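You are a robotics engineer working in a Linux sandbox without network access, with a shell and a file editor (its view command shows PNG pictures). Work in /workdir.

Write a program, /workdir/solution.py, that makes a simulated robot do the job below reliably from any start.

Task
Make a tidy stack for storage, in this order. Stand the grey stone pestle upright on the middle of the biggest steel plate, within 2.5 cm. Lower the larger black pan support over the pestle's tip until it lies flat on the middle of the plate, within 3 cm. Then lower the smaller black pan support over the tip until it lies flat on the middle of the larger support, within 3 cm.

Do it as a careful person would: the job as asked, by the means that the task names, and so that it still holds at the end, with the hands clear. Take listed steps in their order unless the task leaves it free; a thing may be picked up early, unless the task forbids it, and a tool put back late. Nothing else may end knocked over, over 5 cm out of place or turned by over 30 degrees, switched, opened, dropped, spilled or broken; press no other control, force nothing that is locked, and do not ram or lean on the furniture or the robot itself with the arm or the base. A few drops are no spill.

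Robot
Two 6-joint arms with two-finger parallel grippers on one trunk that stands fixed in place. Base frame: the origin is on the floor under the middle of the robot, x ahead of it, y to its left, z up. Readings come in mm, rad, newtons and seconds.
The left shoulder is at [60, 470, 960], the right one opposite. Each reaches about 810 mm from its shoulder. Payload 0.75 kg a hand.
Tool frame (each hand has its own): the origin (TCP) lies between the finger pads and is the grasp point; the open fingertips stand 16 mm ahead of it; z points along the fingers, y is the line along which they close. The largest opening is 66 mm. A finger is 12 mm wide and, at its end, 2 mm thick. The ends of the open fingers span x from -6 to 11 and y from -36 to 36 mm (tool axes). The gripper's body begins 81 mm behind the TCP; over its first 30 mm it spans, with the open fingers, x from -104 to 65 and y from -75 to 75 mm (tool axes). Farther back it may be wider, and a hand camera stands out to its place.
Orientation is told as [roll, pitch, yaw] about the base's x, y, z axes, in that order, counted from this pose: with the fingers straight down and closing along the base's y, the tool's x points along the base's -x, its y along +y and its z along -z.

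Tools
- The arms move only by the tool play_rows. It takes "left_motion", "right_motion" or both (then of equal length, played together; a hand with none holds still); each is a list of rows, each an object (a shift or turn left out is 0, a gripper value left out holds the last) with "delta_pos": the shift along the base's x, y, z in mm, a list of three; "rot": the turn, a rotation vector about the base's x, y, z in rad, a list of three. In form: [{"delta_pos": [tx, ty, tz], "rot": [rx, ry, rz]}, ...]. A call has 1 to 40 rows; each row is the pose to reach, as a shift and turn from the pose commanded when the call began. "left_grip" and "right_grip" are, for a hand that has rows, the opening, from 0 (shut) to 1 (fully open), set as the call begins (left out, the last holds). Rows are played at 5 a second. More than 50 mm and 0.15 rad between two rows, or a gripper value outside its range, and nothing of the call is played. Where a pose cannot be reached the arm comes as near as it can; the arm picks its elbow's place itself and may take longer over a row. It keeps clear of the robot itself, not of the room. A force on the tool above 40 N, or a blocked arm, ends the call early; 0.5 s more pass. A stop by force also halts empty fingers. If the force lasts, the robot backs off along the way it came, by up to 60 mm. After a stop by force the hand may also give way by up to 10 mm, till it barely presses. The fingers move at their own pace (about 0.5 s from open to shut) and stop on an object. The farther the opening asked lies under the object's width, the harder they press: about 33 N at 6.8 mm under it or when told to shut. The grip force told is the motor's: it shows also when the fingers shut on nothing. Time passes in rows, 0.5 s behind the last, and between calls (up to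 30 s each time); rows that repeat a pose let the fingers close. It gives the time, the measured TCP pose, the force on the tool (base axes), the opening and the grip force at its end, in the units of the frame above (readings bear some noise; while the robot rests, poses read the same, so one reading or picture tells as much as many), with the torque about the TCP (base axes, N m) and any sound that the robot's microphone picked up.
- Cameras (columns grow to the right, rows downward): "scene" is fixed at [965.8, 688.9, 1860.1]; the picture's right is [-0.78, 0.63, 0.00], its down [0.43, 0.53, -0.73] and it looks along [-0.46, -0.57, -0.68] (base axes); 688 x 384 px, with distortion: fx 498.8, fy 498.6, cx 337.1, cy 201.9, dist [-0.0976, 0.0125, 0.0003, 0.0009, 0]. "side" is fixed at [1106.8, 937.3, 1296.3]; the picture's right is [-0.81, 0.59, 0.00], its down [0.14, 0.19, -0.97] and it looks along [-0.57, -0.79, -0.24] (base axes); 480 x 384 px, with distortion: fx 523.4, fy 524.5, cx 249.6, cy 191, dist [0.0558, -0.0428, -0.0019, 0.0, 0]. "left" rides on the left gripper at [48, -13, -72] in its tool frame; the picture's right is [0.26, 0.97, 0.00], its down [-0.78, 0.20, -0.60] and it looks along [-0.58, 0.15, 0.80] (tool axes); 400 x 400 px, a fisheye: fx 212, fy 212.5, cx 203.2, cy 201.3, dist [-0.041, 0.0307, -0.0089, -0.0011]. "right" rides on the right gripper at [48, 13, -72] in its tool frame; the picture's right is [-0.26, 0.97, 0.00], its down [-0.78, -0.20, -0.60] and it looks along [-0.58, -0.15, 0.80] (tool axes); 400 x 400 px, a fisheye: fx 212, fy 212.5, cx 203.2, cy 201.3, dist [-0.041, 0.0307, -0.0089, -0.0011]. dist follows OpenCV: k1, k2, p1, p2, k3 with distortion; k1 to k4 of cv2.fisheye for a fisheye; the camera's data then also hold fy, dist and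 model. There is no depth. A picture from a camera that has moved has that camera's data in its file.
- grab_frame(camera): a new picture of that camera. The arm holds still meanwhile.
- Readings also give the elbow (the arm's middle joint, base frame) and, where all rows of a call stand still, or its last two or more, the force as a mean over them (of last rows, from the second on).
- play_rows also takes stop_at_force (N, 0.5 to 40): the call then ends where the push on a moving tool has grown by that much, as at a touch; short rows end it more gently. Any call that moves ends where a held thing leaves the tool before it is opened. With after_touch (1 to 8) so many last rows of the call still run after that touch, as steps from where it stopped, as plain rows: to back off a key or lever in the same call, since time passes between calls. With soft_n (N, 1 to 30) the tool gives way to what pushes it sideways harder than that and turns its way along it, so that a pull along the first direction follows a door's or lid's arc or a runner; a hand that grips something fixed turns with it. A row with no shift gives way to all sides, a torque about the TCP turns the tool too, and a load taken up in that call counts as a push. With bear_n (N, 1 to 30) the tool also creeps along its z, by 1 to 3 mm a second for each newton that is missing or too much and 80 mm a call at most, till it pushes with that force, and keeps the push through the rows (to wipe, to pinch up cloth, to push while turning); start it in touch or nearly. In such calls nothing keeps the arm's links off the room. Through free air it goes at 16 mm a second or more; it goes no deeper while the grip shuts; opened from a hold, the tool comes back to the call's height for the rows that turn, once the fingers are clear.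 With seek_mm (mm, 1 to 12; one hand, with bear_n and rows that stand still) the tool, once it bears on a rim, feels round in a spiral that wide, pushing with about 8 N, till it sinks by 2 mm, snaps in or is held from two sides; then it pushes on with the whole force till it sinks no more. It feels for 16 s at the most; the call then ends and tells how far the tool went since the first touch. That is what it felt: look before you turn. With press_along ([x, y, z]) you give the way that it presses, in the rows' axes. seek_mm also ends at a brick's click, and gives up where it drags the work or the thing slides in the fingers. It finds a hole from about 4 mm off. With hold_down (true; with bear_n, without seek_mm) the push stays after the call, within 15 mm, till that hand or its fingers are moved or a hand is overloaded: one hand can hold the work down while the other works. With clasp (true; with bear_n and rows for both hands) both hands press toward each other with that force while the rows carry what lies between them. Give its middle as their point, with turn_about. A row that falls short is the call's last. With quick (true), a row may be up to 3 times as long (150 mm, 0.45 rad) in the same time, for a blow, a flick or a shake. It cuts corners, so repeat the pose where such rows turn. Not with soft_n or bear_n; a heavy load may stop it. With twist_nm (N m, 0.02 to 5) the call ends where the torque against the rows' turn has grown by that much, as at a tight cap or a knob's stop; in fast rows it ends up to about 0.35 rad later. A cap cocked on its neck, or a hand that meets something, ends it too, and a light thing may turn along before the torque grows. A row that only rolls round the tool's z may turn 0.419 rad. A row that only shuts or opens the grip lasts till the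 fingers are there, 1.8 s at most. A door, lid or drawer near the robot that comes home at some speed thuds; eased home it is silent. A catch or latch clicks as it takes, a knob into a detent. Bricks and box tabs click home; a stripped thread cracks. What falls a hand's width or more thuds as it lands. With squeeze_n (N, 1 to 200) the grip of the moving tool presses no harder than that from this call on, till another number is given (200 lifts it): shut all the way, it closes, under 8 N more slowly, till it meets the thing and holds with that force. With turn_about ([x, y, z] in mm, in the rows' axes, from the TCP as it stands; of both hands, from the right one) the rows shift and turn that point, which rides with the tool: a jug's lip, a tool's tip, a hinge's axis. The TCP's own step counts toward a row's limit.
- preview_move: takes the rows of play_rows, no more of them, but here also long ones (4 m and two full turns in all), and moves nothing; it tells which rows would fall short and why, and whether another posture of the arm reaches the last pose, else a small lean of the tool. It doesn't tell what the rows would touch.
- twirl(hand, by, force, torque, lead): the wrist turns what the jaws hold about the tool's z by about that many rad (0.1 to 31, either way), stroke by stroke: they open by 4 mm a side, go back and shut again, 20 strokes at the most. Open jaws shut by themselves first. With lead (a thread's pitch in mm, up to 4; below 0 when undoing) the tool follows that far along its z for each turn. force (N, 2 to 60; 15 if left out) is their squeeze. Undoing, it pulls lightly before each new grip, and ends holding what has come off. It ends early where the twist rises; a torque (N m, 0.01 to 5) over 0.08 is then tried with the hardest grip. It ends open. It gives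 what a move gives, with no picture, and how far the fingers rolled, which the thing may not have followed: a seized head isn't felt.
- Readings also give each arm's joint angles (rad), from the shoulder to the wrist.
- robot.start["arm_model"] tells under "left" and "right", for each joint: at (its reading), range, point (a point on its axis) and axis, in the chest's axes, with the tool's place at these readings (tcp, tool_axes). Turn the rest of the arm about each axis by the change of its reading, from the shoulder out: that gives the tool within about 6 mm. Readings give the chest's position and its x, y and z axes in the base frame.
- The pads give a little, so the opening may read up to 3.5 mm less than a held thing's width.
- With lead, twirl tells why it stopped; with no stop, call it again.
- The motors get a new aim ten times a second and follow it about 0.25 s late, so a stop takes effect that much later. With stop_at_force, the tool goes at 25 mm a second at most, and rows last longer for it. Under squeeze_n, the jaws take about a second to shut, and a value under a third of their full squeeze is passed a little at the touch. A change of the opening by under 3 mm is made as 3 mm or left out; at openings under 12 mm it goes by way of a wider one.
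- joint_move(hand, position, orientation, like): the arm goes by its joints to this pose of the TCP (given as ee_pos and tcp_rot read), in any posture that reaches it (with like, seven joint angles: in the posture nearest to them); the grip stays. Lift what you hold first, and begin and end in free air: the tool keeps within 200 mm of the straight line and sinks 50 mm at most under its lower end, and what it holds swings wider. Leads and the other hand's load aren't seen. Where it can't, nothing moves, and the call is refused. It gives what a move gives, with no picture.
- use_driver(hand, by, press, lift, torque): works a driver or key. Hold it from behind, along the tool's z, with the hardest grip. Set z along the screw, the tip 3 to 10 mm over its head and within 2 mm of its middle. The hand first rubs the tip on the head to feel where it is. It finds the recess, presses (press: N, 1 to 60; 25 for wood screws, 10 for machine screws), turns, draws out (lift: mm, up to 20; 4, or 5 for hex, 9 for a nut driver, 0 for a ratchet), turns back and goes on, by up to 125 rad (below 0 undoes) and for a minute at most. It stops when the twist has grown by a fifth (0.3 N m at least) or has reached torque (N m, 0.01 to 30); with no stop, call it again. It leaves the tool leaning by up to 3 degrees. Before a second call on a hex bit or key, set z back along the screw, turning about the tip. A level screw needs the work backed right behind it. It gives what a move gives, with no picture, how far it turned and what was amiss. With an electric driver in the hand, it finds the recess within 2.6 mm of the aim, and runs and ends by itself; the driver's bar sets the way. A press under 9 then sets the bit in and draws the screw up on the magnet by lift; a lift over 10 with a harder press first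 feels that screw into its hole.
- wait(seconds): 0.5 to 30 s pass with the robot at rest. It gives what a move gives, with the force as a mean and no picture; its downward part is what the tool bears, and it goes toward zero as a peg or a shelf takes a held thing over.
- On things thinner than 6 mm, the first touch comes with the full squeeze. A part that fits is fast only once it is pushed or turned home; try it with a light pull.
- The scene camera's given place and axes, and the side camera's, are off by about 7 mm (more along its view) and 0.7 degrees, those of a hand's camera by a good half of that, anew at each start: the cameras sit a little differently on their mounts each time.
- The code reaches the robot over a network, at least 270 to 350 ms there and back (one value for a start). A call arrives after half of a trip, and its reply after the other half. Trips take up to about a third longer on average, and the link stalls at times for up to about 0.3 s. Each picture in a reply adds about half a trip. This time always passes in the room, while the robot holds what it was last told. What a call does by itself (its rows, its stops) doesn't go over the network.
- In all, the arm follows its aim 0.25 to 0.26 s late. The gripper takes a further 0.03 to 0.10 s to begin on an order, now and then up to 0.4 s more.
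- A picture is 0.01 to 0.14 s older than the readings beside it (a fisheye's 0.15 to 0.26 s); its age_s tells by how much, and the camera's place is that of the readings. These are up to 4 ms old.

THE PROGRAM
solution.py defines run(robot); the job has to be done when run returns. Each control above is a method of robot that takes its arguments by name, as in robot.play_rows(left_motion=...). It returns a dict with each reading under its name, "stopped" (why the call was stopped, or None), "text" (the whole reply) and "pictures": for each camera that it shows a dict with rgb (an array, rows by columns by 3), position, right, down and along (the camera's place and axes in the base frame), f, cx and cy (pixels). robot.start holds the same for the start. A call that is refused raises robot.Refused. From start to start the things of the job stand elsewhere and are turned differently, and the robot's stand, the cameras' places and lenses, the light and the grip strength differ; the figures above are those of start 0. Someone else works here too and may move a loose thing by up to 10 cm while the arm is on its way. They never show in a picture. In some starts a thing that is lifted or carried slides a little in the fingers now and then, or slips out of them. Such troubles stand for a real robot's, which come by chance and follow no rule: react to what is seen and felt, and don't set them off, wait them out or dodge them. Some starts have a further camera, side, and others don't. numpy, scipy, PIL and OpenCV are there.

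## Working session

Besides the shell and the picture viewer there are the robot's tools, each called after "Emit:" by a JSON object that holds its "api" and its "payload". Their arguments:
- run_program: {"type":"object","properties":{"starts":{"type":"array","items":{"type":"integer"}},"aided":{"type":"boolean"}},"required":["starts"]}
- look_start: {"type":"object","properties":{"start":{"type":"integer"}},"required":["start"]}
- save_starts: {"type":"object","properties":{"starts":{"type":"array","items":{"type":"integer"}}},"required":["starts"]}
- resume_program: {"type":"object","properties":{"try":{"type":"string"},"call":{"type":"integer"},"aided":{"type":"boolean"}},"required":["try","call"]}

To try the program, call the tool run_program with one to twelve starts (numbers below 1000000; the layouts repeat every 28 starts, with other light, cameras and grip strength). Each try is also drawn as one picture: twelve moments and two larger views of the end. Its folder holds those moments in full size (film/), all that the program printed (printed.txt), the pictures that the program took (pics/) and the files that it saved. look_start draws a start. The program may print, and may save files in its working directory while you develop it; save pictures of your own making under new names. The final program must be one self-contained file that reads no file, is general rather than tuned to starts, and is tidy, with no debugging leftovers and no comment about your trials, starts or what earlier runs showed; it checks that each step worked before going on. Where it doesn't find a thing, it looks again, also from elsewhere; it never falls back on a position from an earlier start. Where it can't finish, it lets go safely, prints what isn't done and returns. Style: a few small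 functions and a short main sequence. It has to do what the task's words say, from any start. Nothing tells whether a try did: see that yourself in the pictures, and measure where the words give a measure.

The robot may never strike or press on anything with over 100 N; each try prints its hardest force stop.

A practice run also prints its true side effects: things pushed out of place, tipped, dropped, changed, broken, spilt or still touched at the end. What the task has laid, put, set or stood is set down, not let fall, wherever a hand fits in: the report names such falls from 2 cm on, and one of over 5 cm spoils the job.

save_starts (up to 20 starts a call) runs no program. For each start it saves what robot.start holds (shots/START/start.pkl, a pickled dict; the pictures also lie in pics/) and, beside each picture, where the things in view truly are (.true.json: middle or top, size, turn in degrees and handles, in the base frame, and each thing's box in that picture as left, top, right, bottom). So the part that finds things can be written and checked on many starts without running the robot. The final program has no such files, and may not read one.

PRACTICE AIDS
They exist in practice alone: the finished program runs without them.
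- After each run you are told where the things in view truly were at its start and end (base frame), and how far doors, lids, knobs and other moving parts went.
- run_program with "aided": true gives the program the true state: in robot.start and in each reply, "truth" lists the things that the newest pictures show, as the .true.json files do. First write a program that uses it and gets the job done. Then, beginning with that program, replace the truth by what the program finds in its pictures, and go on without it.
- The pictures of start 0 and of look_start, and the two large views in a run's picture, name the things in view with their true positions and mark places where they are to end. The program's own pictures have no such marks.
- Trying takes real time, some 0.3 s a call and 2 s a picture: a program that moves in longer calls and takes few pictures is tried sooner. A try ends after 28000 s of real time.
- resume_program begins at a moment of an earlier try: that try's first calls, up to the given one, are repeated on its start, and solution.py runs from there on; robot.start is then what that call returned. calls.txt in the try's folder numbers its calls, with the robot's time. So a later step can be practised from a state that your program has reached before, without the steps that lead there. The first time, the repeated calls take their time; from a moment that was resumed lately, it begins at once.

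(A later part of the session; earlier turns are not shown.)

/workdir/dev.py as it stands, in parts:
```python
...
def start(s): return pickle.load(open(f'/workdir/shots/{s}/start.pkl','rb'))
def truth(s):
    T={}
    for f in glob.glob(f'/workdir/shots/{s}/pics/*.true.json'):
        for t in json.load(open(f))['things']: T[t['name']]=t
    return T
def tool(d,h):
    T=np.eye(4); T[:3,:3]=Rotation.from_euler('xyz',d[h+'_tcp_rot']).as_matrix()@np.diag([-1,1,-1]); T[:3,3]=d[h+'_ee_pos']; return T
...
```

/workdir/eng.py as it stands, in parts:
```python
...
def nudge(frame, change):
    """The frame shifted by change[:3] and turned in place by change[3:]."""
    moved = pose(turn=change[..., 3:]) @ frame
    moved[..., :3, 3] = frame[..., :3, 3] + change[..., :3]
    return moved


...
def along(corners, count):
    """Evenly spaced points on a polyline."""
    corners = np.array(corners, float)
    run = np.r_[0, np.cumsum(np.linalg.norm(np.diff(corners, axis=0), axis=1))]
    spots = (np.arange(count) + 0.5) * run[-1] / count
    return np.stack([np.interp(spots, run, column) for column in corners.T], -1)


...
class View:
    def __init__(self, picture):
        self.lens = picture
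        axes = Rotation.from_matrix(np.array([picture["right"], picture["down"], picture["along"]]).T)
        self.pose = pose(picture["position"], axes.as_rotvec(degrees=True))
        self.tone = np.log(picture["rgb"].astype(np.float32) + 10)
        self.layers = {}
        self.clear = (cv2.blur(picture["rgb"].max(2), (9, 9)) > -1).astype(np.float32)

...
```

View /workdir/v/a.png

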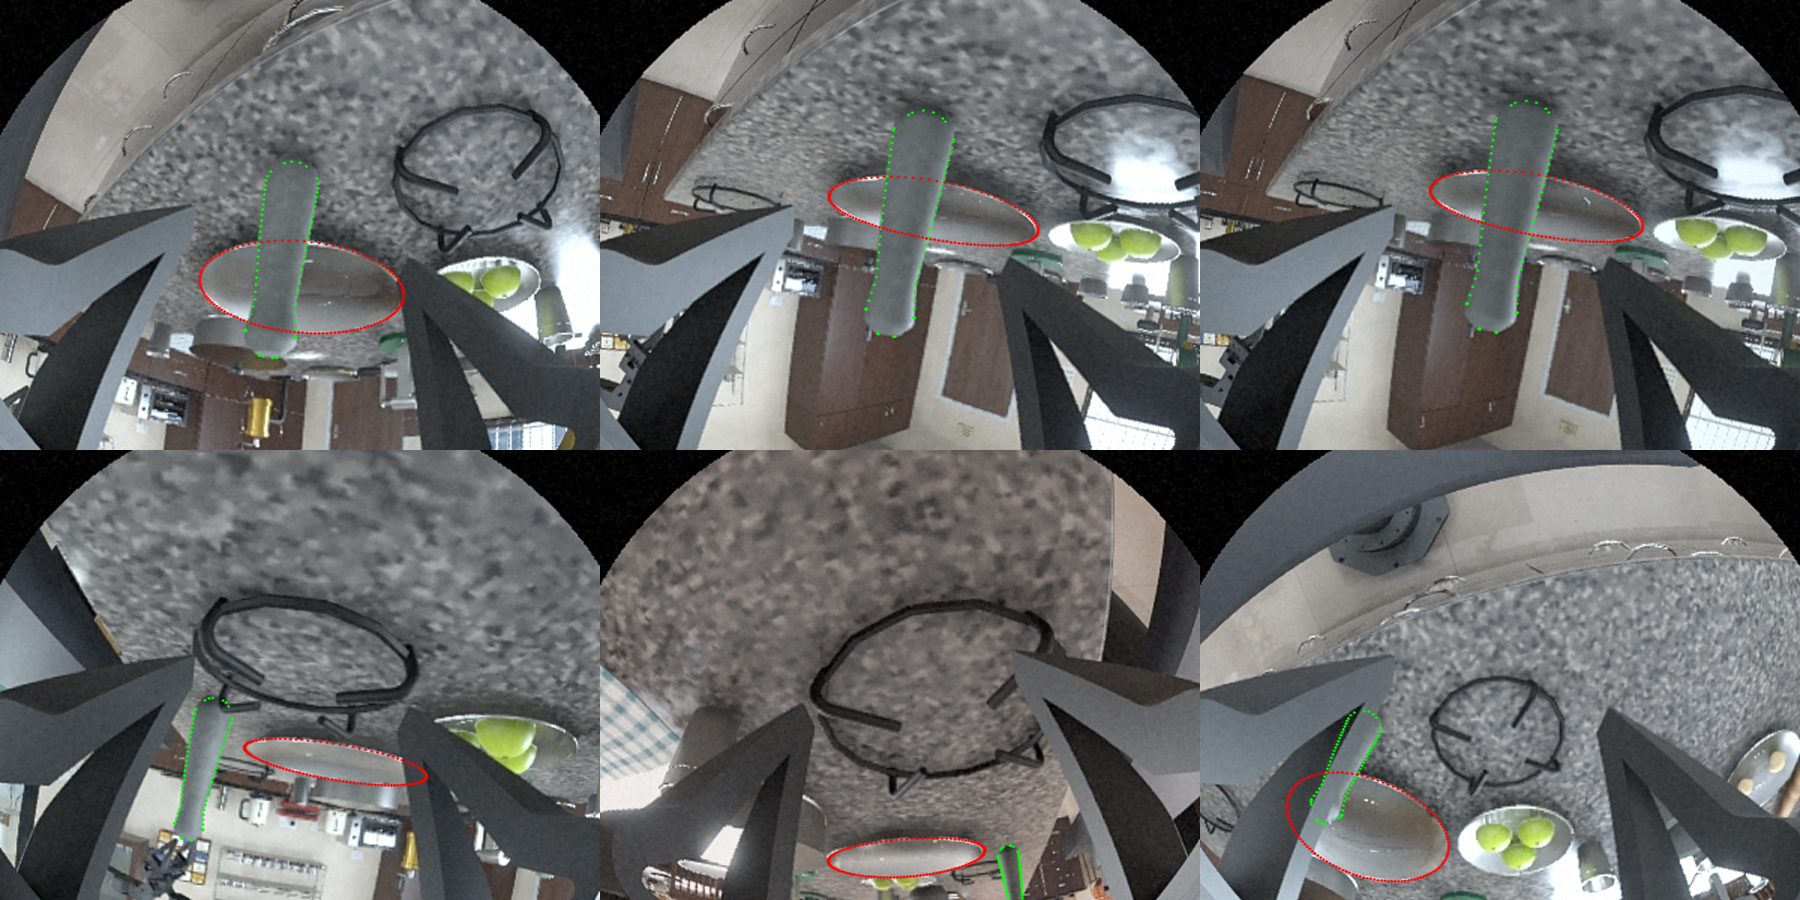

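```bash
cd /workdir; cat > p_see.py <<'E'
"""Stand the pestle on the big steel plate and lower both pan supports over it.

Things are found by fitting their outlines to the pictures. The arms' readings are
degrees off, so each hand picture is first located on the counter's speckle.
Lengths are in mm, angles in degrees, poses are 4x4 matrices in the base frame.
"""
import itertools

import cv2
import numpy as np
from scipy.optimize import least_squares
from scipy.spatial.transform import Rotation

COUNTER = 860.0
CELL = 2.0
GRID = np.stack(np.broadcast_arrays(*np.ogrid[260:860:CELL, -700:800:CELL], COUNTER), -1)
UP = np.array([0.0, 0.0, 1.0])
RANDOM = np.random.default_rng(0)


# ---------------------------------------------------------------- geometry

def unit(v):
    return v / (np.linalg.norm(v, axis=-1, keepdims=True) + 1e-9)


def level(heading):
    angle = np.radians(heading)
    return np.stack([np.cos(angle), np.sin(angle), 0 * angle], -1)


def bearing(v):
    return np.degrees(np.arctan2(v[1], v[0]))


def pose(shift=(0, 0, 0), turn=(0, 0, 0)):
    """Poses from shifts and rotation vectors."""
    shift, turn = np.broadcast_arrays(np.array(shift, float), np.array(turn, float))
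    result = np.zeros(shift.shape[:-1] + (4, 4))
    result[..., :3, :3] = Rotation.from_rotvec(turn.copy(), degrees=True).as_matrix()
    result[..., :3, 3], result[..., 3, 3] = shift, 1
    return result


def nudge(frame, change):
    """The frame shifted by change[:3] and turned in place by change[3:]."""
    moved = pose(turn=change[..., 3:]) @ frame
    moved[..., :3, 3] = frame[..., :3, 3] + change[..., :3]
    return moved


def between(start, goal):
    """The change that nudges start to goal."""
    turn = Rotation.from_matrix(goal[:3, :3] @ start[:3, :3].T).as_rotvec(degrees=True)
    return np.r_[goal[:3, 3] - start[:3, 3], turn]


def carry(frame, points):
    return points @ np.swapaxes(frame[..., :3, :3], -1, -2) + frame[..., None, :3, 3]


def dots(corners, count):
    """Evenly spaced points on a polyline."""
    corners = np.array(corners, float)
    run = np.r_[0, np.cumsum(np.linalg.norm(np.diff(corners, axis=0), axis=1))]
    spots = (np.arange(count) + 0.5) * run[-1] / count
    return np.stack([np.interp(spots, run, column) for column in corners.T], -1)


# ---------------------------------------------------------------- shapes

def squash(v, scale):
    return v / (np.abs(v) + scale)


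class Smooth:
    """A thing of even colour: steady along the inside of its outline, different outside."""

    def evidence(self, inner, outer, seen):
        own = (np.roll(inner, 1, 1) + np.roll(inner, -1, 1)) / 2
        rim, body = (squash(np.abs(side - own).mean(-1), 0.15) for side in (outer, inner))
        return ((rim - body) * seen).sum(1)


class Pestle(Smooth):
    name = "pestle"
    radii, heights = np.array([(11, 0), (17.5, 5), (21, 15), (16.8, 70), (12.5, 119),
                               (15.4, 141), (12.5, 148), (7, 152)]).T

    def outline(self, eye):
        side = unit(np.cross(eye, UP))
        rungs = np.linspace(20, 138, 22)[:, None]
        flank = np.interp(rungs, self.heights, self.radii) * side
        sweep = np.linspace(0, np.pi, 12)[:, None]
        points, normals = [], []
        for sign, end in ((1, self.heights > 135), (-1, self.heights < 20)):
            r, z = self.radii[end], self.heights[end]
            rise = unit(np.cross(side, z.mean() * UP - eye))
            out = sign * (np.cos(sweep) * side + np.sin(sweep) * rise)
            flat = unit(out * [1, 1, 0])
            far = np.argmax((out * flat).sum(-1, keepdims=True) * r + out[..., 2:] * z, -1)[..., None]
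            points += [(rungs * UP + sign * flank)[:, ::sign], r[far] * flat + z[far] * UP]
            normals += [sign * unit(flank), out]
        return np.hstack(points), np.hstack(normals)


class Plate(Smooth):
    name = "plate"

    def outline(self, eye):
        out = level(np.arange(0, 360, 3.0))
        return 135 * out + 24 * UP, out


class Fingers(Smooth):
    """The open fingers in the tool frame."""
    edges = (([(-20.8, 36.7, -46), (-2.7, 32.8, 14)], (-1, 0, 0), 20),
             ([(7.8, 33.9, 14), (17.7, 46.7, -28)], (1, 0.5, 0), 14),
             ([(0.3, 34.1, -7), (-14.6, 38.2, -49)], (1, 0, 0), 10))
    corners = np.array([(-4, 32, 18), (10, 32, 18), (10, 37, 18), (-25, 36, -52), (21, 49, -28),
                        (26, 38, -52), (26, 62, -52), (-20, 38, -78), (24, 75, -78)])

    def outline(self, eye):
        points = np.vstack([dots(line, count) for line, _, count in self.edges])
        normals = np.vstack([[out] * count for _, out, count in self.edges])
        return (np.vstack([part, part * [1, -1, 1]]) for part in (points, normals))


class Support:
    """A black wire ring with four prongs that rise from it and point inward."""

    def __init__(self, name, radius, hole):
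        self.name, self.radius = name, radius
        bend = [(radius, 0), (radius + 4.3, 22), (radius + 1, 30), (radius - 7, 33), (hole, 33)]
        wires = [dots(radius * level(22.5 * np.arange(17)) + 8.5 * UP, 48)]
        wires += [dots([r * level(a) + z * UP for r, z in bend], 12) for a in (0, 90, 180, 270)]
        self.core = np.vstack(wires)
        self.course = np.vstack([np.gradient(wire, axis=0) for wire in wires])

    def outline(self, eye):
        side = unit(np.cross(self.course, self.core - eye))
        return np.hstack([self.core + 3.1 * side, self.core - 3.1 * side]), np.hstack([side, -side])

    def evidence(self, inner, outer, seen):
        a, b = np.split(squash((outer - inner).mean(-1), 0.3) * seen, 2, 1)
        return ((a + b) / 2 + np.minimum(a, b)).sum(1)


PESTLE, PLATE, FINGERS = Pestle(), Plate(), Fingers()
LARGE, SMALL = Support("larger support", 90, 38), Support("smaller support", 75, 32)


# ---------------------------------------------------------------- pictures

def sample(image, pixels):
    return cv2.remap(image, pixels, None, cv2.INTER_LINEAR)


class View:
    """A picture with its camera's pose."""

    def __init__(self, picture):
        self.lens = picture
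        axes = Rotation.from_matrix(np.array([picture[k] for k in ("right", "down", "along")]).T)
        self.pose = pose(picture["position"], axes.as_rotvec(degrees=True))
        self.tone = np.log(picture["rgb"].astype(np.float32) + 10)
        self.blurred = {}
        self.clear = np.pad(np.ones(np.subtract(self.tone.shape[:2], 6), np.float32), 3)
        if picture["model"] == "fisheye":
            row, column = np.indices(self.clear.shape)
            self.clear *= np.hypot(column - picture["cx"], row - picture["cy"]) < picture["f"]

    def pixels(self, points):
        """Where points of the camera's frame show in the picture."""
        x, y, z = np.moveaxis(points.astype(np.float32), -1, 0)
        lens, k = self.lens, [float(v) for v in self.lens["dist"]]
        if lens["model"] == "fisheye":
            r = np.hypot(x, y) + 1e-6
            angle = np.minimum(np.arctan2(r, z), 1.5)
            q = angle * angle
            scale = angle * (1 + q * (k[0] + q * (k[1] + q * (k[2] + q * k[3])))) / r
            u, v = x * scale, y * scale
        else:
            x, y = x / np.maximum(z, 1), y / np.maximum(z, 1)
            q = np.minimum(x * x + y * y, 1.5)
            scale = 1 + q * (k[0] + q * (k[1] + q * k[4])) + 2 * k[2] * y + 2 * k[3] * x
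            u, v = x * scale + k[3] * q, y * scale + k[2] * q
        return np.stack([lens["f"] * u + lens["cx"], lens["fy"] * v + lens["cy"]], -1).astype(np.float32)

    def hide(self, points):
        """Ignore what lies behind a convex body, given by its corners in the camera's frame."""
        cv2.fillConvexPoly(self.clear, cv2.convexHull(self.pixels(points).astype(np.int32)), 0)

    def match(self, shape, frames, gap):
        """Evidence for the shape at each frame, and how much of its outline is in sight."""
        if gap not in self.blurred:
            self.blurred[gap] = cv2.GaussianBlur(self.tone, (0, 0), gap / 2)
        local = np.linalg.inv(self.pose) @ frames
        points, normals = shape.outline(np.linalg.inv(local)[:, None, :3, 3])
        edge = self.pixels(carry(local, points))
        step = gap * unit(self.pixels(carry(local, points + normals)) - edge)
        inner, outer = sample(self.blurred[gap], edge - step), sample(self.blurred[gap], edge + step)
        seen = sample(self.clear, edge)
        return shape.evidence(inner, outer, seen) / seen.shape[1], seen.mean(1)

    def speckle(self):
        """The counter's pattern as seen from straight above, zero where it is out of sight."""
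        pixels = self.pixels(carry(np.linalg.inv(self.pose), GRID))
        top = sample(cv2.GaussianBlur(self.tone.mean(2), (0, 0), 0.6), pixels)
        fine = cv2.GaussianBlur(top, (0, 0), 0.8) - cv2.GaussianBlur(top, (0, 0), 3)
        fine /= np.sqrt(cv2.GaussianBlur(fine * fine, (0, 0), 4)) + 0.01
        return fine * cv2.erode(sample(self.clear, pixels), np.ones((5, 5)))


def rate(views, shape, frames, gap=1.2):
    """How well the shape fits at each frame: about 0.5 where it is, near 0 elsewhere."""
    evidence, seen = np.sum([view.match(shape, frames, gap) for view in views], 0)
    return evidence / (0.7 * seen + 0.3 * len(views))


def climb(score, start, spread):
    """Cross-entropy search for a nearby maximum."""
    mean, cover = start, np.diag(spread ** 2)
    for _ in range(12):
        tries = RANDOM.multivariate_normal(mean, cover, 120)
        best = tries[np.argsort(-score(tries))[:15]]
        cover = 0.4 * cover + 0.6 * (best - mean).T @ (best - mean) / len(best)
        mean = best.mean(0)
    return mean


def fit(views, shape, guess, spread, restarts=3):
    """The shape's best pose near the guess, and its rating."""
    spread, results = np.array(spread) + 1e-3, []

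    def score(changes, gap):
        return rate(views, shape, nudge(guess, changes), gap) - 0.003 * ((changes / spread) ** 2).sum(1)

    for coarse in (2.0, 3.5, 2.5, 5.0)[:restarts]:
        rough = climb(lambda changes: score(changes, coarse), np.zeros(6), spread)
        results.append(climb(lambda changes: score(changes, 1.2), rough, 0.3 * spread))
    best = nudge(guess, results[np.argmax(score(np.array(results), 1.2))])
    return best, rate(views, shape, best[None])[0]


def search(views, shape, middle=(530, 40), extent=(270, 660)):
    """The best place for the shape standing on an area of the counter, and its rating."""
    step = 6 if extent[1] > 200 else 3
    x, y = np.mgrid[-extent[0]:extent[0]:step, -extent[1]:extent[1]:step].reshape(2, -1)
    yaws = RANDOM.uniform(0, 90, len(x)) * isinstance(shape, Support)
    frames = pose(np.c_[x + middle[0], y + middle[1], 0 * x + COUNTER], np.outer(yaws, UP))
    ratings = np.concatenate([rate(views, shape, part, 2.5) for part in np.array_split(frames, 20)])
    found = []
    for _ in range(6):
        k = np.argmax(ratings)
        ratings[np.hypot(x - x[k], y - y[k]) < 2.5 * step] = -1
        found.append(fit(views, shape, frames[k], (4, 4, 1.5, 0, 0, 25 * isinstance(shape, Support)), 1))
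    return max(found, key=lambda result: result[1])


# ---------------------------------------------------------------- the counter as a map

def ground(camera, rays):
    """Where rays of the camera's frame meet the counter."""
    rays = rays @ camera[:3, :3].T
    return camera[:2, 3] + rays[:, :2] * (COUNTER - camera[2, 3]) / np.minimum(rays[:, 2:], -1e-3)


def peak(a, b, c):
    return (a - c) / (2 * (a - 2 * b + c) - 1e-9)


def patches(view, chart, reach, half=10):
    """Patches of the view that are found on the chart: their rays, places and likeness."""
    top, padded, found = view.speckle(), np.pad(chart, reach), []
    near = np.linalg.norm(GRID - view.pose[:3, 3], axis=-1) < 5 * (view.pose[2, 3] - COUNTER)
    usable = near & (cv2.blur(np.float32(top != 0), (2 * half, 2 * half)) > 0.8)
    for i, j in itertools.product(*(range(half, size - half, 8) for size in top.shape)):
        if usable[i, j]:
            area = padded[i - half:i + half + 2 * reach, j - half:j + half + 2 * reach]
            like = cv2.matchTemplate(area, top[i - half:i + half, j - half:j + half], cv2.TM_CCORR)
            a, b = np.unravel_index(like.argmax(), like.shape)
            if like[a, b] > 0.6 * half ** 2 and 0 < min(a, b) and max(a, b) < 2 * reach:
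                shift = [a - reach + peak(*like[a - 1:a + 2, b]), b - reach + peak(*like[a, b - 1:b + 2]), 0]
                found.append([*GRID[i, j], *(GRID[i, j] + CELL * np.array(shift)), like[a, b] / half ** 2 / 2])
    found = np.reshape(found, (-1, 7))
    return carry(np.linalg.inv(view.pose), found[:, :3]), found[:, 3:6], found[:, 6]


def consensus(misses, start, spread, likeness):
    """The change that most patches agree on, tried from random triples of them."""
    miss = misses(start)
    slope = np.stack([(misses(start + 0.01 * e) - miss) / 0.01 for e in np.eye(6)], -1)
    steps = []
    for few in RANDOM.choice(len(miss), (400, 3), p=likeness ** 3 / np.sum(likeness ** 3)):
        system = np.vstack([*slope[few], np.diag(1 / spread)])
        steps.append(np.linalg.lstsq(system, np.r_[-miss[few].ravel(), -start / spread], rcond=None)[0])
    return start + max(steps, key=lambda s: likeness @ np.exp(-((miss + slope @ s) ** 2).sum(1) / 24))


def locate(view, chart, spread, reach):
    """Correct the view's pose by the chart; return the patches that agree with the result."""
    guess, change, spread = view.pose, np.zeros(6), np.array(spread, float)
    for cells in (reach, 4, 3):
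        rays, places, likeness = patches(view, chart, cells)
        if len(rays) < 12:
            view.pose = guess
            return rays[:0], places[:0]

        def misses(c):
            return ground(nudge(guess, c), rays) - places[:, :2]

        if cells == reach:
            change = consensus(misses, change, spread, likeness)
        change = least_squares(lambda c: np.r_[(misses(c) * likeness[:, None]).ravel(), c / spread],
                               change, loss="cauchy").x
        view.pose = nudge(guess, change)
    good = np.linalg.norm(misses(change), axis=1) < 2
    if good.sum() < max(12, 0.4 * len(good)):
        view.pose, good = guess, good & False
    return rays[good], places[good]


def make_chart(scene, views):
    """Bring the scene view and the hands' views into agreement and chart the counter from them."""
    guesses = np.array([view.pose for view in [scene, *views]])
    spreads = np.array([(8, 8, 8, 0.7, 0.7, 0.7)] + [(6, 6, 6, 3, 3, 3)] * len(views))
    links = [locate(view, scene.speckle(), (30, 30, 10, 4, 4, 4), 45) for view in views]
    links = [(rays, carry(np.linalg.inv(scene.pose), places)) for rays, places in links]

    def misses(x):
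        cameras = nudge(guesses, x.reshape(-1, 6))
        gaps = [ground(camera, own) - ground(cameras[0], other) for camera, (own, other) in zip(cameras[1:], links)]
        return np.r_[np.vstack(gaps).ravel(), x / spreads.ravel()]

    changes = least_squares(misses, np.zeros(spreads.size)).x.reshape(-1, 6)
    chart = np.zeros(GRID.shape[:2], np.float32)
    for view, camera in zip([scene, *views], nudge(guesses, changes)):
        view.pose = camera
        chart = np.where(chart != 0, chart, view.speckle())
    return chart
E
cat > g2.py <<'E'
from p_see import *; from dev import *
import time,sys
names={'stone pestle':PESTLE,'steel dinner plate':PLATE,'middle pan support':LARGE,'near pan support':SMALL}
t0=time.time()
for s in range(int(sys.argv[1]),40,2):
    d=start(s); sc=View(d['pictures']['scene']); T=truth(s); o=f'{s:2d}'; vs=[]
    for h in('left','right'):
        v=View(d['pictures'][h]); t=tool(d,h)
        f,r=fit([v],FINGERS,t,(4,4,4,0,0,0),4); mount=np.linalg.inv(f)@v.pose; v.pose=t@mount; o+=f' {r:.2f}'
        for sg in(1,-1): v.hide(carry(np.linalg.inv(mount),FINGERS.corners*[1,sg,1]))
        vs.append(v)
    p0=sc.pose; ch=make_chart(sc,vs); o+=str(between(p0,sc.pose).round(1))
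    for n,sh in names.items():
        f,r=search([sc]+vs,sh); e=np.linalg.norm(f[:2,3]-T[n]['centre'][:2])
        o+=f" | {e:4.0f} {r:.2f}"+('!!' if e>25 else '  ')
    print(o,flush=True)
print(time.time()-t0)
E
export OMP_NUM_THREADS=1 OPENBLAS_NUM_THREADS=1; python3 g2.py 0 > o0.txt & python3 g2.py 1 > o1.txt; wait; sort -n o0.txt o1.txt
```

```text
 0 0.46 0.41[ -1.7  -7.5 -12.2   0.2   0.4   0.8] |    2 0.30   |    1 0.47   |    3 0.33   |    2 0.43  
 1 0.48 0.32[ -8.2   0.9 -13.2   0.2   0.2   0.4] |    9 0.36   |    5 0.32   |    6 0.35   |   13 0.40  
 2 0.42 0.43[ -6.1   2.8 -14.    0.1   0.2  -0.2] |    3 0.36   |    8 0.42   |    7 0.40   |    5 0.22  
 3 0.38 0.40[-8.   2.  -4.7  0.2  0.1  0.1] |    8 0.32   |    2 0.45   |    6 0.39   |   11 0.36  
 4 0.46 0.38[-10.9  -6.3 -11.4   0.1   0.   -0.3] |    4 0.38   |    3 0.47   |    5 0.45   |    5 0.42  
 5 0.32 0.34[-2.5 -8.8 -9.6  0.   0.2  0.5] |    8 0.30   |    3 0.45   |    2 0.19   |    6 0.34  
 6 0.39 0.31[ -6.   -1.7 -23.2  -0.2  -0.2   0.4] |    3 0.33   |    1 0.50   |    1 0.44   |    6 0.36  
 7 0.35 0.38[ -7.3  -0.1 -17.5   0.2   0.1  -0.1] |    4 0.38   |    5 0.41   |    9 0.41   |    8 0.37  
 8 0.47 0.47[-8.8 -8.6 -9.   0.3 -0.2  0.8] |    4 0.40   |    7 0.33   |    5 0.43   |   13 0.40  
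 9 0.39 0.40[ -8.   -2.7 -11.7   0.3   0.2  -0.3] |    2 0.38   |    3 0.43   |    7 0.41   |    2 0.44  
10 0.42 0.41[-11.1   7.9 -10.5  -0.1   0.   -0.6] |    6 0.36   |   16 0.36   |    8 0.37   |   13 0.48  
11 0.43 0.46[-6.3 11.9 -8.1  0.6  0.2 -0.3] |    6 0.30   |    5 0.40   |    4 0.39   |   12 0.36  
12 0.43 0.45[-9.3  2.  -6.9  0.2  0.4 -0.1] |    3 0.36   |    6 0.36   |    7 0.25   |    5 0.44  
13 0.48 0.34[ -6.7   5.1 -17.9   0.5   0.3  -0.6] |    2 0.32   |    5 0.37   |    8 0.20   |    1 0.38  
14 0.50 0.45[-10.6  -1.6 -10.3   0.1   0.2   0.3] |    2 0.36   |    3 0.43   |    7 0.44   |    6 0.41  
15 0.47 0.38[-21.6  -3.2  -4.9   0.3   0.2   1. ] |    5 0.35   |    9 0.39   |    7 0.44   |    8 0.41  
16 0.41 0.41[ -5.7   9.  -15.6  -0.1  -0.   -0.6] |    5 0.35   |    3 0.43   |    3 0.39   |    9 0.31  
17 0.46 0.35[  0.4   0.6 -12.4  -0.1   0.5   0. ] |    3 0.34   |    5 0.42   |    6 0.40   |    9 0.19  
18 0.45 0.39[ -4.2   5.8 -12.5   1.1   0.1  -0.4] |    5 0.39   |    4 0.42   |    2 0.48   |    7 0.40  
19 0.47 0.40[ -0.2  -1.1 -17.7  -0.1  -0.4  -0.2] |    7 0.33   |    3 0.31   |   10 0.29   |    7 0.38  
20 0.42 0.39[-2.4  0.5 -5.7  0.4  0.4  0.2] |    1 0.31   |    2 0.42   |    3 0.42   |    5 0.30  
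21 0.40 0.42[-15.6  -7.8  -6.8   0.3   0.4  -0.4] |    2 0.36   |    5 0.41   |    5 0.45   |    5 0.31  
22 0.39 0.41[ -5.7  -2.1 -15.9  -0.   -0.    0.2] |    5 0.32   |    5 0.44   |    3 0.21   |    7 0.37  
23 0.42 0.37[-9.1  4.  -9.8  0.3  0.3 -0.3] |    4 0.35   |    3 0.44   |    1 0.44   |    6 0.40  
24 0.43 0.44[ -5.3   4.2 -13.4   0.1  -0.3  -0.4] |    2 0.33   |    3 0.46   |    2 0.44   |    6 0.43  
25 0.39 0.35[ -5.3  -7.8 -14.    0.1  -0.4   0.5] |    6 0.33   |    8 0.34   |    8 0.31   |   10 0.32  
26 0.40 0.40[-4.6  4.2 -6.3  0.3  0.2 -0.6] |    3 0.36   |    2 0.40   |    5 0.41   |    4 0.42  
27 0.44 0.35[ -7.4  -3.4 -13.6  -0.3   0.   -0.1] |    6 0.34   |    5 0.41   |   11 0.33   |    0 0.39  
28 0.49 0.41[-8.   1.5 -6.2  0.  -0.2 -0.2] |    5 0.42   |    3 0.36   |    6 0.46   |    5 0.47  
29 0.40 0.43[ -5.8  -0.4 -14.8  -0.4  -0.7   0.5] |    5 0.35   |    5 0.45   |    2 0.46   |    7 0.41  
30 0.41 0.43[-10.2   5.5  -6.3   0.4   0.3   0.6] |    4 0.43   |    4 0.43   |    4 0.41   |  694 0.10!!
31 0.42 0.36[ -3.9   6.4 -14.4   0.3  -0.2  -0.5] |    7 0.36   |    6 0.47   |    4 0.43   |    9 0.40  
32 0.45 0.41[ -2.2  -0.  -17.1   0.2  -0.    0.1] |    5 0.37   |    5 0.46   |    1 0.48   |    8 0.37  
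33 0.44 0.40[-6.1 -8.4 -3.1  0.3 -0.4 -0. ] |    1 0.31   |    4 0.43   |    5 0.43   |    6 0.31  
34 0.43 0.39[ -3.8  12.6 -10.2   0.1  -0.5  -0.4] |    7 0.35   |    8 0.47   |    4 0.51   |   13 0.35  
35 0.42 0.38[-8.3  4.8 -6.9  0.7  0.2 -0.4] |    3 0.35   |    2 0.43   |    5 0.47   |    4 0.38  
36 0.42 0.38[ -1.6 -17.  -11.6  -0.1   0.1   0.3] |    1 0.38   |    3 0.47   |    3 0.15   |    4 0.37  
37 0.44 0.39[-7.3 -2.1 -3.  -0.1  0.6 -0.7] |    4 0.36   |    3 0.43   |    7 0.36   |    2 0.43  
38 0.38 0.37[-9.5 13.4 -7.5  0.3  0.2  0.4] |    6 0.34   |   11 0.40   |    7 0.12   |   17 0.29  
39 0.41 0.35[ -6.4  -2.3 -15.8   0.   -0.3  -0.2] |    4 0.31   |    4 0.38   |   10 0.38   |    2 0.39  
175.8449854850769
176.30934309959412
```

```bash
cd /workdir && ls && cat p_see.py
```

```text
V.pkl
cal1.py
cal2.py
cal3.py
cal4.py
cal5.py
crops.py
dev.py
eng.py
f1.py
f2.py
f3.py
f4.py
f5.py
fit1.pkl
fit1.py
g1.py
g2.py
lib0.py
mont.py
o0.txt
o1.txt
p_see.py
pics
reg.py
runs
shots
solution.py
start0
tab.py
tex1.py
v
"""Stand the pestle on the big steel plate and lower both pan supports over it.

Things are found by fitting their outlines to the pictures. The arms' readings are
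degrees off, so each hand picture is first located on the counter's speckle.
Lengths are in mm, angles in degrees, poses are 4x4 matrices in the base frame.
"""
import itertools

import cv2
import numpy as np
from scipy.optimize import least_squares
from scipy.spatial.transform import Rotation

COUNTER = 860.0
CELL = 2.0
GRID = np.stack(np.broadcast_arrays(*np.ogrid[260:860:CELL, -700:800:CELL], COUNTER), -1)
UP = np.array([0.0, 0.0, 1.0])
RANDOM = np.random.default_rng(0)


# ---------------------------------------------------------------- geometry

def unit(v):
    return v / (np.linalg.norm(v, axis=-1, keepdims=True) + 1e-9)


def level(heading):
    angle = np.radians(heading)
    return np.stack([np.cos(angle), np.sin(angle), 0 * angle], -1)


def bearing(v):
    return np.degrees(np.arctan2(v[1], v[0]))


def pose(shift=(0, 0, 0), turn=(0, 0, 0)):
    """Poses from shifts and rotation vectors."""
    shift, turn = np.broadcast_arrays(np.array(shift, float), np.array(turn, float))
    result = np.zeros(shift.shape[:-1] + (4, 4))
    result[..., :3, :3] = Rotation.from_rotvec(turn.copy(), degrees=True).as_matrix()
    result[..., :3, 3], result[..., 3, 3] = shift, 1
    return result


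def nudge(frame, change):
    """The frame shifted by change[:3] and turned in place by change[3:]."""
    moved = pose(turn=change[..., 3:]) @ frame
    moved[..., :3, 3] = frame[..., :3, 3] + change[..., :3]
    return moved


def between(start, goal):
    """The change that nudges start to goal."""
    turn = Rotation.from_matrix(goal[:3, :3] @ start[:3, :3].T).as_rotvec(degrees=True)
    return np.r_[goal[:3, 3] - start[:3, 3], turn]


def carry(frame, points):
    return points @ np.swapaxes(frame[..., :3, :3], -1, -2) + frame[..., None, :3, 3]


def dots(corners, count):
    """Evenly spaced points on a polyline."""
    corners = np.array(corners, float)
    run = np.r_[0, np.cumsum(np.linalg.norm(np.diff(corners, axis=0), axis=1))]
    spots = (np.arange(count) + 0.5) * run[-1] / count
    return np.stack([np.interp(spots, run, column) for column in corners.T], -1)


# ---------------------------------------------------------------- shapes

def squash(v, scale):
    return v / (np.abs(v) + scale)


class Smooth:
    """A thing of even colour: steady along the inside of its outline, different outside."""

    def evidence(self, inner, outer, seen):
        own = (np.roll(inner, 1, 1) + np.roll(inner, -1, 1)) / 2
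        rim, body = (squash(np.abs(side - own).mean(-1), 0.15) for side in (outer, inner))
        return ((rim - body) * seen).sum(1)


class Pestle(Smooth):
    name = "pestle"
    radii, heights = np.array([(11, 0), (17.5, 5), (21, 15), (16.8, 70), (12.5, 119),
                               (15.4, 141), (12.5, 148), (7, 152)]).T

    def outline(self, eye):
        side = unit(np.cross(eye, UP))
        rungs = np.linspace(20, 138, 22)[:, None]
        flank = np.interp(rungs, self.heights, self.radii) * side
        sweep = np.linspace(0, np.pi, 12)[:, None]
        points, normals = [], []
        for sign, end in ((1, self.heights > 135), (-1, self.heights < 20)):
            r, z = self.radii[end], self.heights[end]
            rise = unit(np.cross(side, z.mean() * UP - eye))
            out = sign * (np.cos(sweep) * side + np.sin(sweep) * rise)
            flat = unit(out * [1, 1, 0])
            far = np.argmax((out * flat).sum(-1, keepdims=True) * r + out[..., 2:] * z, -1)[..., None]
            points += [(rungs * UP + sign * flank)[:, ::sign], r[far] * flat + z[far] * UP]
            normals += [sign * unit(flank), out]
        return np.hstack(points), np.hstack(normals)


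class Plate(Smooth):
    name = "plate"

    def outline(self, eye):
        out = level(np.arange(0, 360, 3.0))
        return 135 * out + 24 * UP, out


class Fingers(Smooth):
    """The open fingers in the tool frame."""
    edges = (([(-20.8, 36.7, -46), (-2.7, 32.8, 14)], (-1, 0, 0), 20),
             ([(7.8, 33.9, 14), (17.7, 46.7, -28)], (1, 0.5, 0), 14),
             ([(0.3, 34.1, -7), (-14.6, 38.2, -49)], (1, 0, 0), 10))
    corners = np.array([(-4, 32, 18), (10, 32, 18), (10, 37, 18), (-25, 36, -52), (21, 49, -28),
                        (26, 38, -52), (26, 62, -52), (-20, 38, -78), (24, 75, -78)])

    def outline(self, eye):
        points = np.vstack([dots(line, count) for line, _, count in self.edges])
        normals = np.vstack([[out] * count for _, out, count in self.edges])
        return (np.vstack([part, part * [1, -1, 1]]) for part in (points, normals))


class Support:
    """A black wire ring with four prongs that rise from it and point inward."""

    def __init__(self, name, radius, hole):
        self.name, self.radius = name, radius
        bend = [(radius, 0), (radius + 4.3, 22), (radius + 1, 30), (radius - 7, 33), (hole, 33)]
        wires = [dots(radius * level(22.5 * np.arange(17)) + 8.5 * UP, 48)]
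        wires += [dots([r * level(a) + z * UP for r, z in bend], 12) for a in (0, 90, 180, 270)]
        self.core = np.vstack(wires)
        self.course = np.vstack([np.gradient(wire, axis=0) for wire in wires])

    def outline(self, eye):
        side = unit(np.cross(self.course, self.core - eye))
        return np.hstack([self.core + 3.1 * side, self.core - 3.1 * side]), np.hstack([side, -side])

    def evidence(self, inner, outer, seen):
        a, b = np.split(squash((outer - inner).mean(-1), 0.3) * seen, 2, 1)
        return ((a + b) / 2 + np.minimum(a, b)).sum(1)


PESTLE, PLATE, FINGERS = Pestle(), Plate(), Fingers()
LARGE, SMALL = Support("larger support", 90, 38), Support("smaller support", 75, 32)


# ---------------------------------------------------------------- pictures

def sample(image, pixels):
    return cv2.remap(image, pixels, None, cv2.INTER_LINEAR)


class View:
    """A picture with its camera's pose."""

    def __init__(self, picture):
        self.lens = picture
        axes = Rotation.from_matrix(np.array([picture[k] for k in ("right", "down", "along")]).T)
        self.pose = pose(picture["position"], axes.as_rotvec(degrees=True))
        self.tone = np.log(picture["rgb"].astype(np.float32) + 10)
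        self.blurred = {}
        self.clear = np.pad(np.ones(np.subtract(self.tone.shape[:2], 6), np.float32), 3)
        if picture["model"] == "fisheye":
            row, column = np.indices(self.clear.shape)
            self.clear *= np.hypot(column - picture["cx"], row - picture["cy"]) < picture["f"]

    def pixels(self, points):
        """Where points of the camera's frame show in the picture."""
        x, y, z = np.moveaxis(points.astype(np.float32), -1, 0)
        lens, k = self.lens, [float(v) for v in self.lens["dist"]]
        if lens["model"] == "fisheye":
            r = np.hypot(x, y) + 1e-6
            angle = np.minimum(np.arctan2(r, z), 1.5)
            q = angle * angle
            scale = angle * (1 + q * (k[0] + q * (k[1] + q * (k[2] + q * k[3])))) / r
            u, v = x * scale, y * scale
        else:
            x, y = x / np.maximum(z, 1), y / np.maximum(z, 1)
            q = np.minimum(x * x + y * y, 1.5)
            scale = 1 + q * (k[0] + q * (k[1] + q * k[4])) + 2 * k[2] * y + 2 * k[3] * x
            u, v = x * scale + k[3] * q, y * scale + k[2] * q
        return np.stack([lens["f"] * u + lens["cx"], lens["fy"] * v + lens["cy"]], -1).astype(np.float32)

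    def hide(self, points):
        """Ignore what lies behind a convex body, given by its corners in the camera's frame."""
        cv2.fillConvexPoly(self.clear, cv2.convexHull(self.pixels(points).astype(np.int32)), 0)

    def match(self, shape, frames, gap):
        """Evidence for the shape at each frame, and how much of its outline is in sight."""
        if gap not in self.blurred:
            self.blurred[gap] = cv2.GaussianBlur(self.tone, (0, 0), gap / 2)
        local = np.linalg.inv(self.pose) @ frames
        points, normals = shape.outline(np.linalg.inv(local)[:, None, :3, 3])
        edge = self.pixels(carry(local, points))
        step = gap * unit(self.pixels(carry(local, points + normals)) - edge)
        inner, outer = sample(self.blurred[gap], edge - step), sample(self.blurred[gap], edge + step)
        seen = sample(self.clear, edge)
        return shape.evidence(inner, outer, seen) / seen.shape[1], seen.mean(1)

    def speckle(self):
        """The counter's pattern as seen from straight above, zero where it is out of sight."""
        pixels = self.pixels(carry(np.linalg.inv(self.pose), GRID))
        top = sample(cv2.GaussianBlur(self.tone.mean(2), (0, 0), 0.6), pixels)
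        fine = cv2.GaussianBlur(top, (0, 0), 0.8) - cv2.GaussianBlur(top, (0, 0), 3)
        fine /= np.sqrt(cv2.GaussianBlur(fine * fine, (0, 0), 4)) + 0.01
        return fine * cv2.erode(sample(self.clear, pixels), np.ones((5, 5)))


def rate(views, shape, frames, gap=1.2):
    """How well the shape fits at each frame: about 0.5 where it is, near 0 elsewhere."""
    evidence, seen = np.sum([view.match(shape, frames, gap) for view in views], 0)
    return evidence / (0.7 * seen + 0.3 * len(views))


def climb(score, start, spread):
    """Cross-entropy search for a nearby maximum."""
    mean, cover = start, np.diag(spread ** 2)
    for _ in range(12):
        tries = RANDOM.multivariate_normal(mean, cover, 120)
        best = tries[np.argsort(-score(tries))[:15]]
        cover = 0.4 * cover + 0.6 * (best - mean).T @ (best - mean) / len(best)
        mean = best.mean(0)
    return mean


def fit(views, shape, guess, spread, restarts=3):
    """The shape's best pose near the guess, and its rating."""
    spread, results = np.array(spread) + 1e-3, []

    def score(changes, gap):
        return rate(views, shape, nudge(guess, changes), gap) - 0.003 * ((changes / spread) ** 2).sum(1)

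    for coarse in (2.0, 3.5, 2.5, 5.0)[:restarts]:
        rough = climb(lambda changes: score(changes, coarse), np.zeros(6), spread)
        results.append(climb(lambda changes: score(changes, 1.2), rough, 0.3 * spread))
    best = nudge(guess, results[np.argmax(score(np.array(results), 1.2))])
    return best, rate(views, shape, best[None])[0]


def search(views, shape, middle=(530, 40), extent=(270, 660)):
    """The best place for the shape standing on an area of the counter, and its rating."""
    step = 6 if extent[1] > 200 else 3
    x, y = np.mgrid[-extent[0]:extent[0]:step, -extent[1]:extent[1]:step].reshape(2, -1)
    yaws = RANDOM.uniform(0, 90, len(x)) * isinstance(shape, Support)
    frames = pose(np.c_[x + middle[0], y + middle[1], 0 * x + COUNTER], np.outer(yaws, UP))
    ratings = np.concatenate([rate(views, shape, part, 2.5) for part in np.array_split(frames, 20)])
    found = []
    for _ in range(6):
        k = np.argmax(ratings)
        ratings[np.hypot(x - x[k], y - y[k]) < 2.5 * step] = -1
        found.append(fit(views, shape, frames[k], (4, 4, 1.5, 0, 0, 25 * isinstance(shape, Support)), 1))
    return max(found, key=lambda result: result[1])


# ---------------------------------------------------------------- the counter as a map

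def ground(camera, rays):
    """Where rays of the camera's frame meet the counter."""
    rays = rays @ camera[:3, :3].T
    return camera[:2, 3] + rays[:, :2] * (COUNTER - camera[2, 3]) / np.minimum(rays[:, 2:], -1e-3)


def peak(a, b, c):
    return (a - c) / (2 * (a - 2 * b + c) - 1e-9)


def patches(view, chart, reach, half=10):
    """Patches of the view that are found on the chart: their rays, places and likeness."""
    top, padded, found = view.speckle(), np.pad(chart, reach), []
    near = np.linalg.norm(GRID - view.pose[:3, 3], axis=-1) < 5 * (view.pose[2, 3] - COUNTER)
    usable = near & (cv2.blur(np.float32(top != 0), (2 * half, 2 * half)) > 0.8)
    for i, j in itertools.product(*(range(half, size - half, 8) for size in top.shape)):
        if usable[i, j]:
            area = padded[i - half:i + half + 2 * reach, j - half:j + half + 2 * reach]
            like = cv2.matchTemplate(area, top[i - half:i + half, j - half:j + half], cv2.TM_CCORR)
            a, b = np.unravel_index(like.argmax(), like.shape)
            if like[a, b] > 0.6 * half ** 2 and 0 < min(a, b) and max(a, b) < 2 * reach:
                shift = [a - reach + peak(*like[a - 1:a + 2, b]), b - reach + peak(*like[a, b - 1:b + 2]), 0]
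                found.append([*GRID[i, j], *(GRID[i, j] + CELL * np.array(shift)), like[a, b] / half ** 2 / 2])
    found = np.reshape(found, (-1, 7))
    return carry(np.linalg.inv(view.pose), found[:, :3]), found[:, 3:6], found[:, 6]


def consensus(misses, start, spread, likeness):
    """The change that most patches agree on, tried from random triples of them."""
    miss = misses(start)
    slope = np.stack([(misses(start + 0.01 * e) - miss) / 0.01 for e in np.eye(6)], -1)
    steps = []
    for few in RANDOM.choice(len(miss), (400, 3), p=likeness ** 3 / np.sum(likeness ** 3)):
        system = np.vstack([*slope[few], np.diag(1 / spread)])
        steps.append(np.linalg.lstsq(system, np.r_[-miss[few].ravel(), -start / spread], rcond=None)[0])
    return start + max(steps, key=lambda s: likeness @ np.exp(-((miss + slope @ s) ** 2).sum(1) / 24))


def locate(view, chart, spread, reach):
    """Correct the view's pose by the chart; return the patches that agree with the result."""
    guess, change, spread = view.pose, np.zeros(6), np.array(spread, float)
    for cells in (reach, 4, 3):
        rays, places, likeness = patches(view, chart, cells)
        if len(rays) < 12:
            view.pose = guess
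            return rays[:0], places[:0]

        def misses(c):
            return ground(nudge(guess, c), rays) - places[:, :2]

        if cells == reach:
            change = consensus(misses, change, spread, likeness)
        change = least_squares(lambda c: np.r_[(misses(c) * likeness[:, None]).ravel(), c / spread],
                               change, loss="cauchy").x
        view.pose = nudge(guess, change)
    good = np.linalg.norm(misses(change), axis=1) < 2
    if good.sum() < max(12, 0.4 * len(good)):
        view.pose, good = guess, good & False
    return rays[good], places[good]


def make_chart(scene, views):
    """Bring the scene view and the hands' views into agreement and chart the counter from them."""
    guesses = np.array([view.pose for view in [scene, *views]])
    spreads = np.array([(8, 8, 8, 0.7, 0.7, 0.7)] + [(6, 6, 6, 3, 3, 3)] * len(views))
    links = [locate(view, scene.speckle(), (30, 30, 10, 4, 4, 4), 45) for view in views]
    links = [(rays, carry(np.linalg.inv(scene.pose), places)) for rays, places in links]

    def misses(x):
        cameras = nudge(guesses, x.reshape(-1, 6))
        gaps = [ground(camera, own) - ground(cameras[0], other) for camera, (own, other) in zip(cameras[1:], links)]
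        return np.r_[np.vstack(gaps).ravel(), x / spreads.ravel()]

    changes = least_squares(misses, np.zeros(spreads.size)).x.reshape(-1, 6)
    chart = np.zeros(GRID.shape[:2], np.float32)
    for view, camera in zip([scene, *views], nudge(guesses, changes)):
        view.pose = camera
        chart = np.where(chart != 0, chart, view.speckle())
    return chart
```

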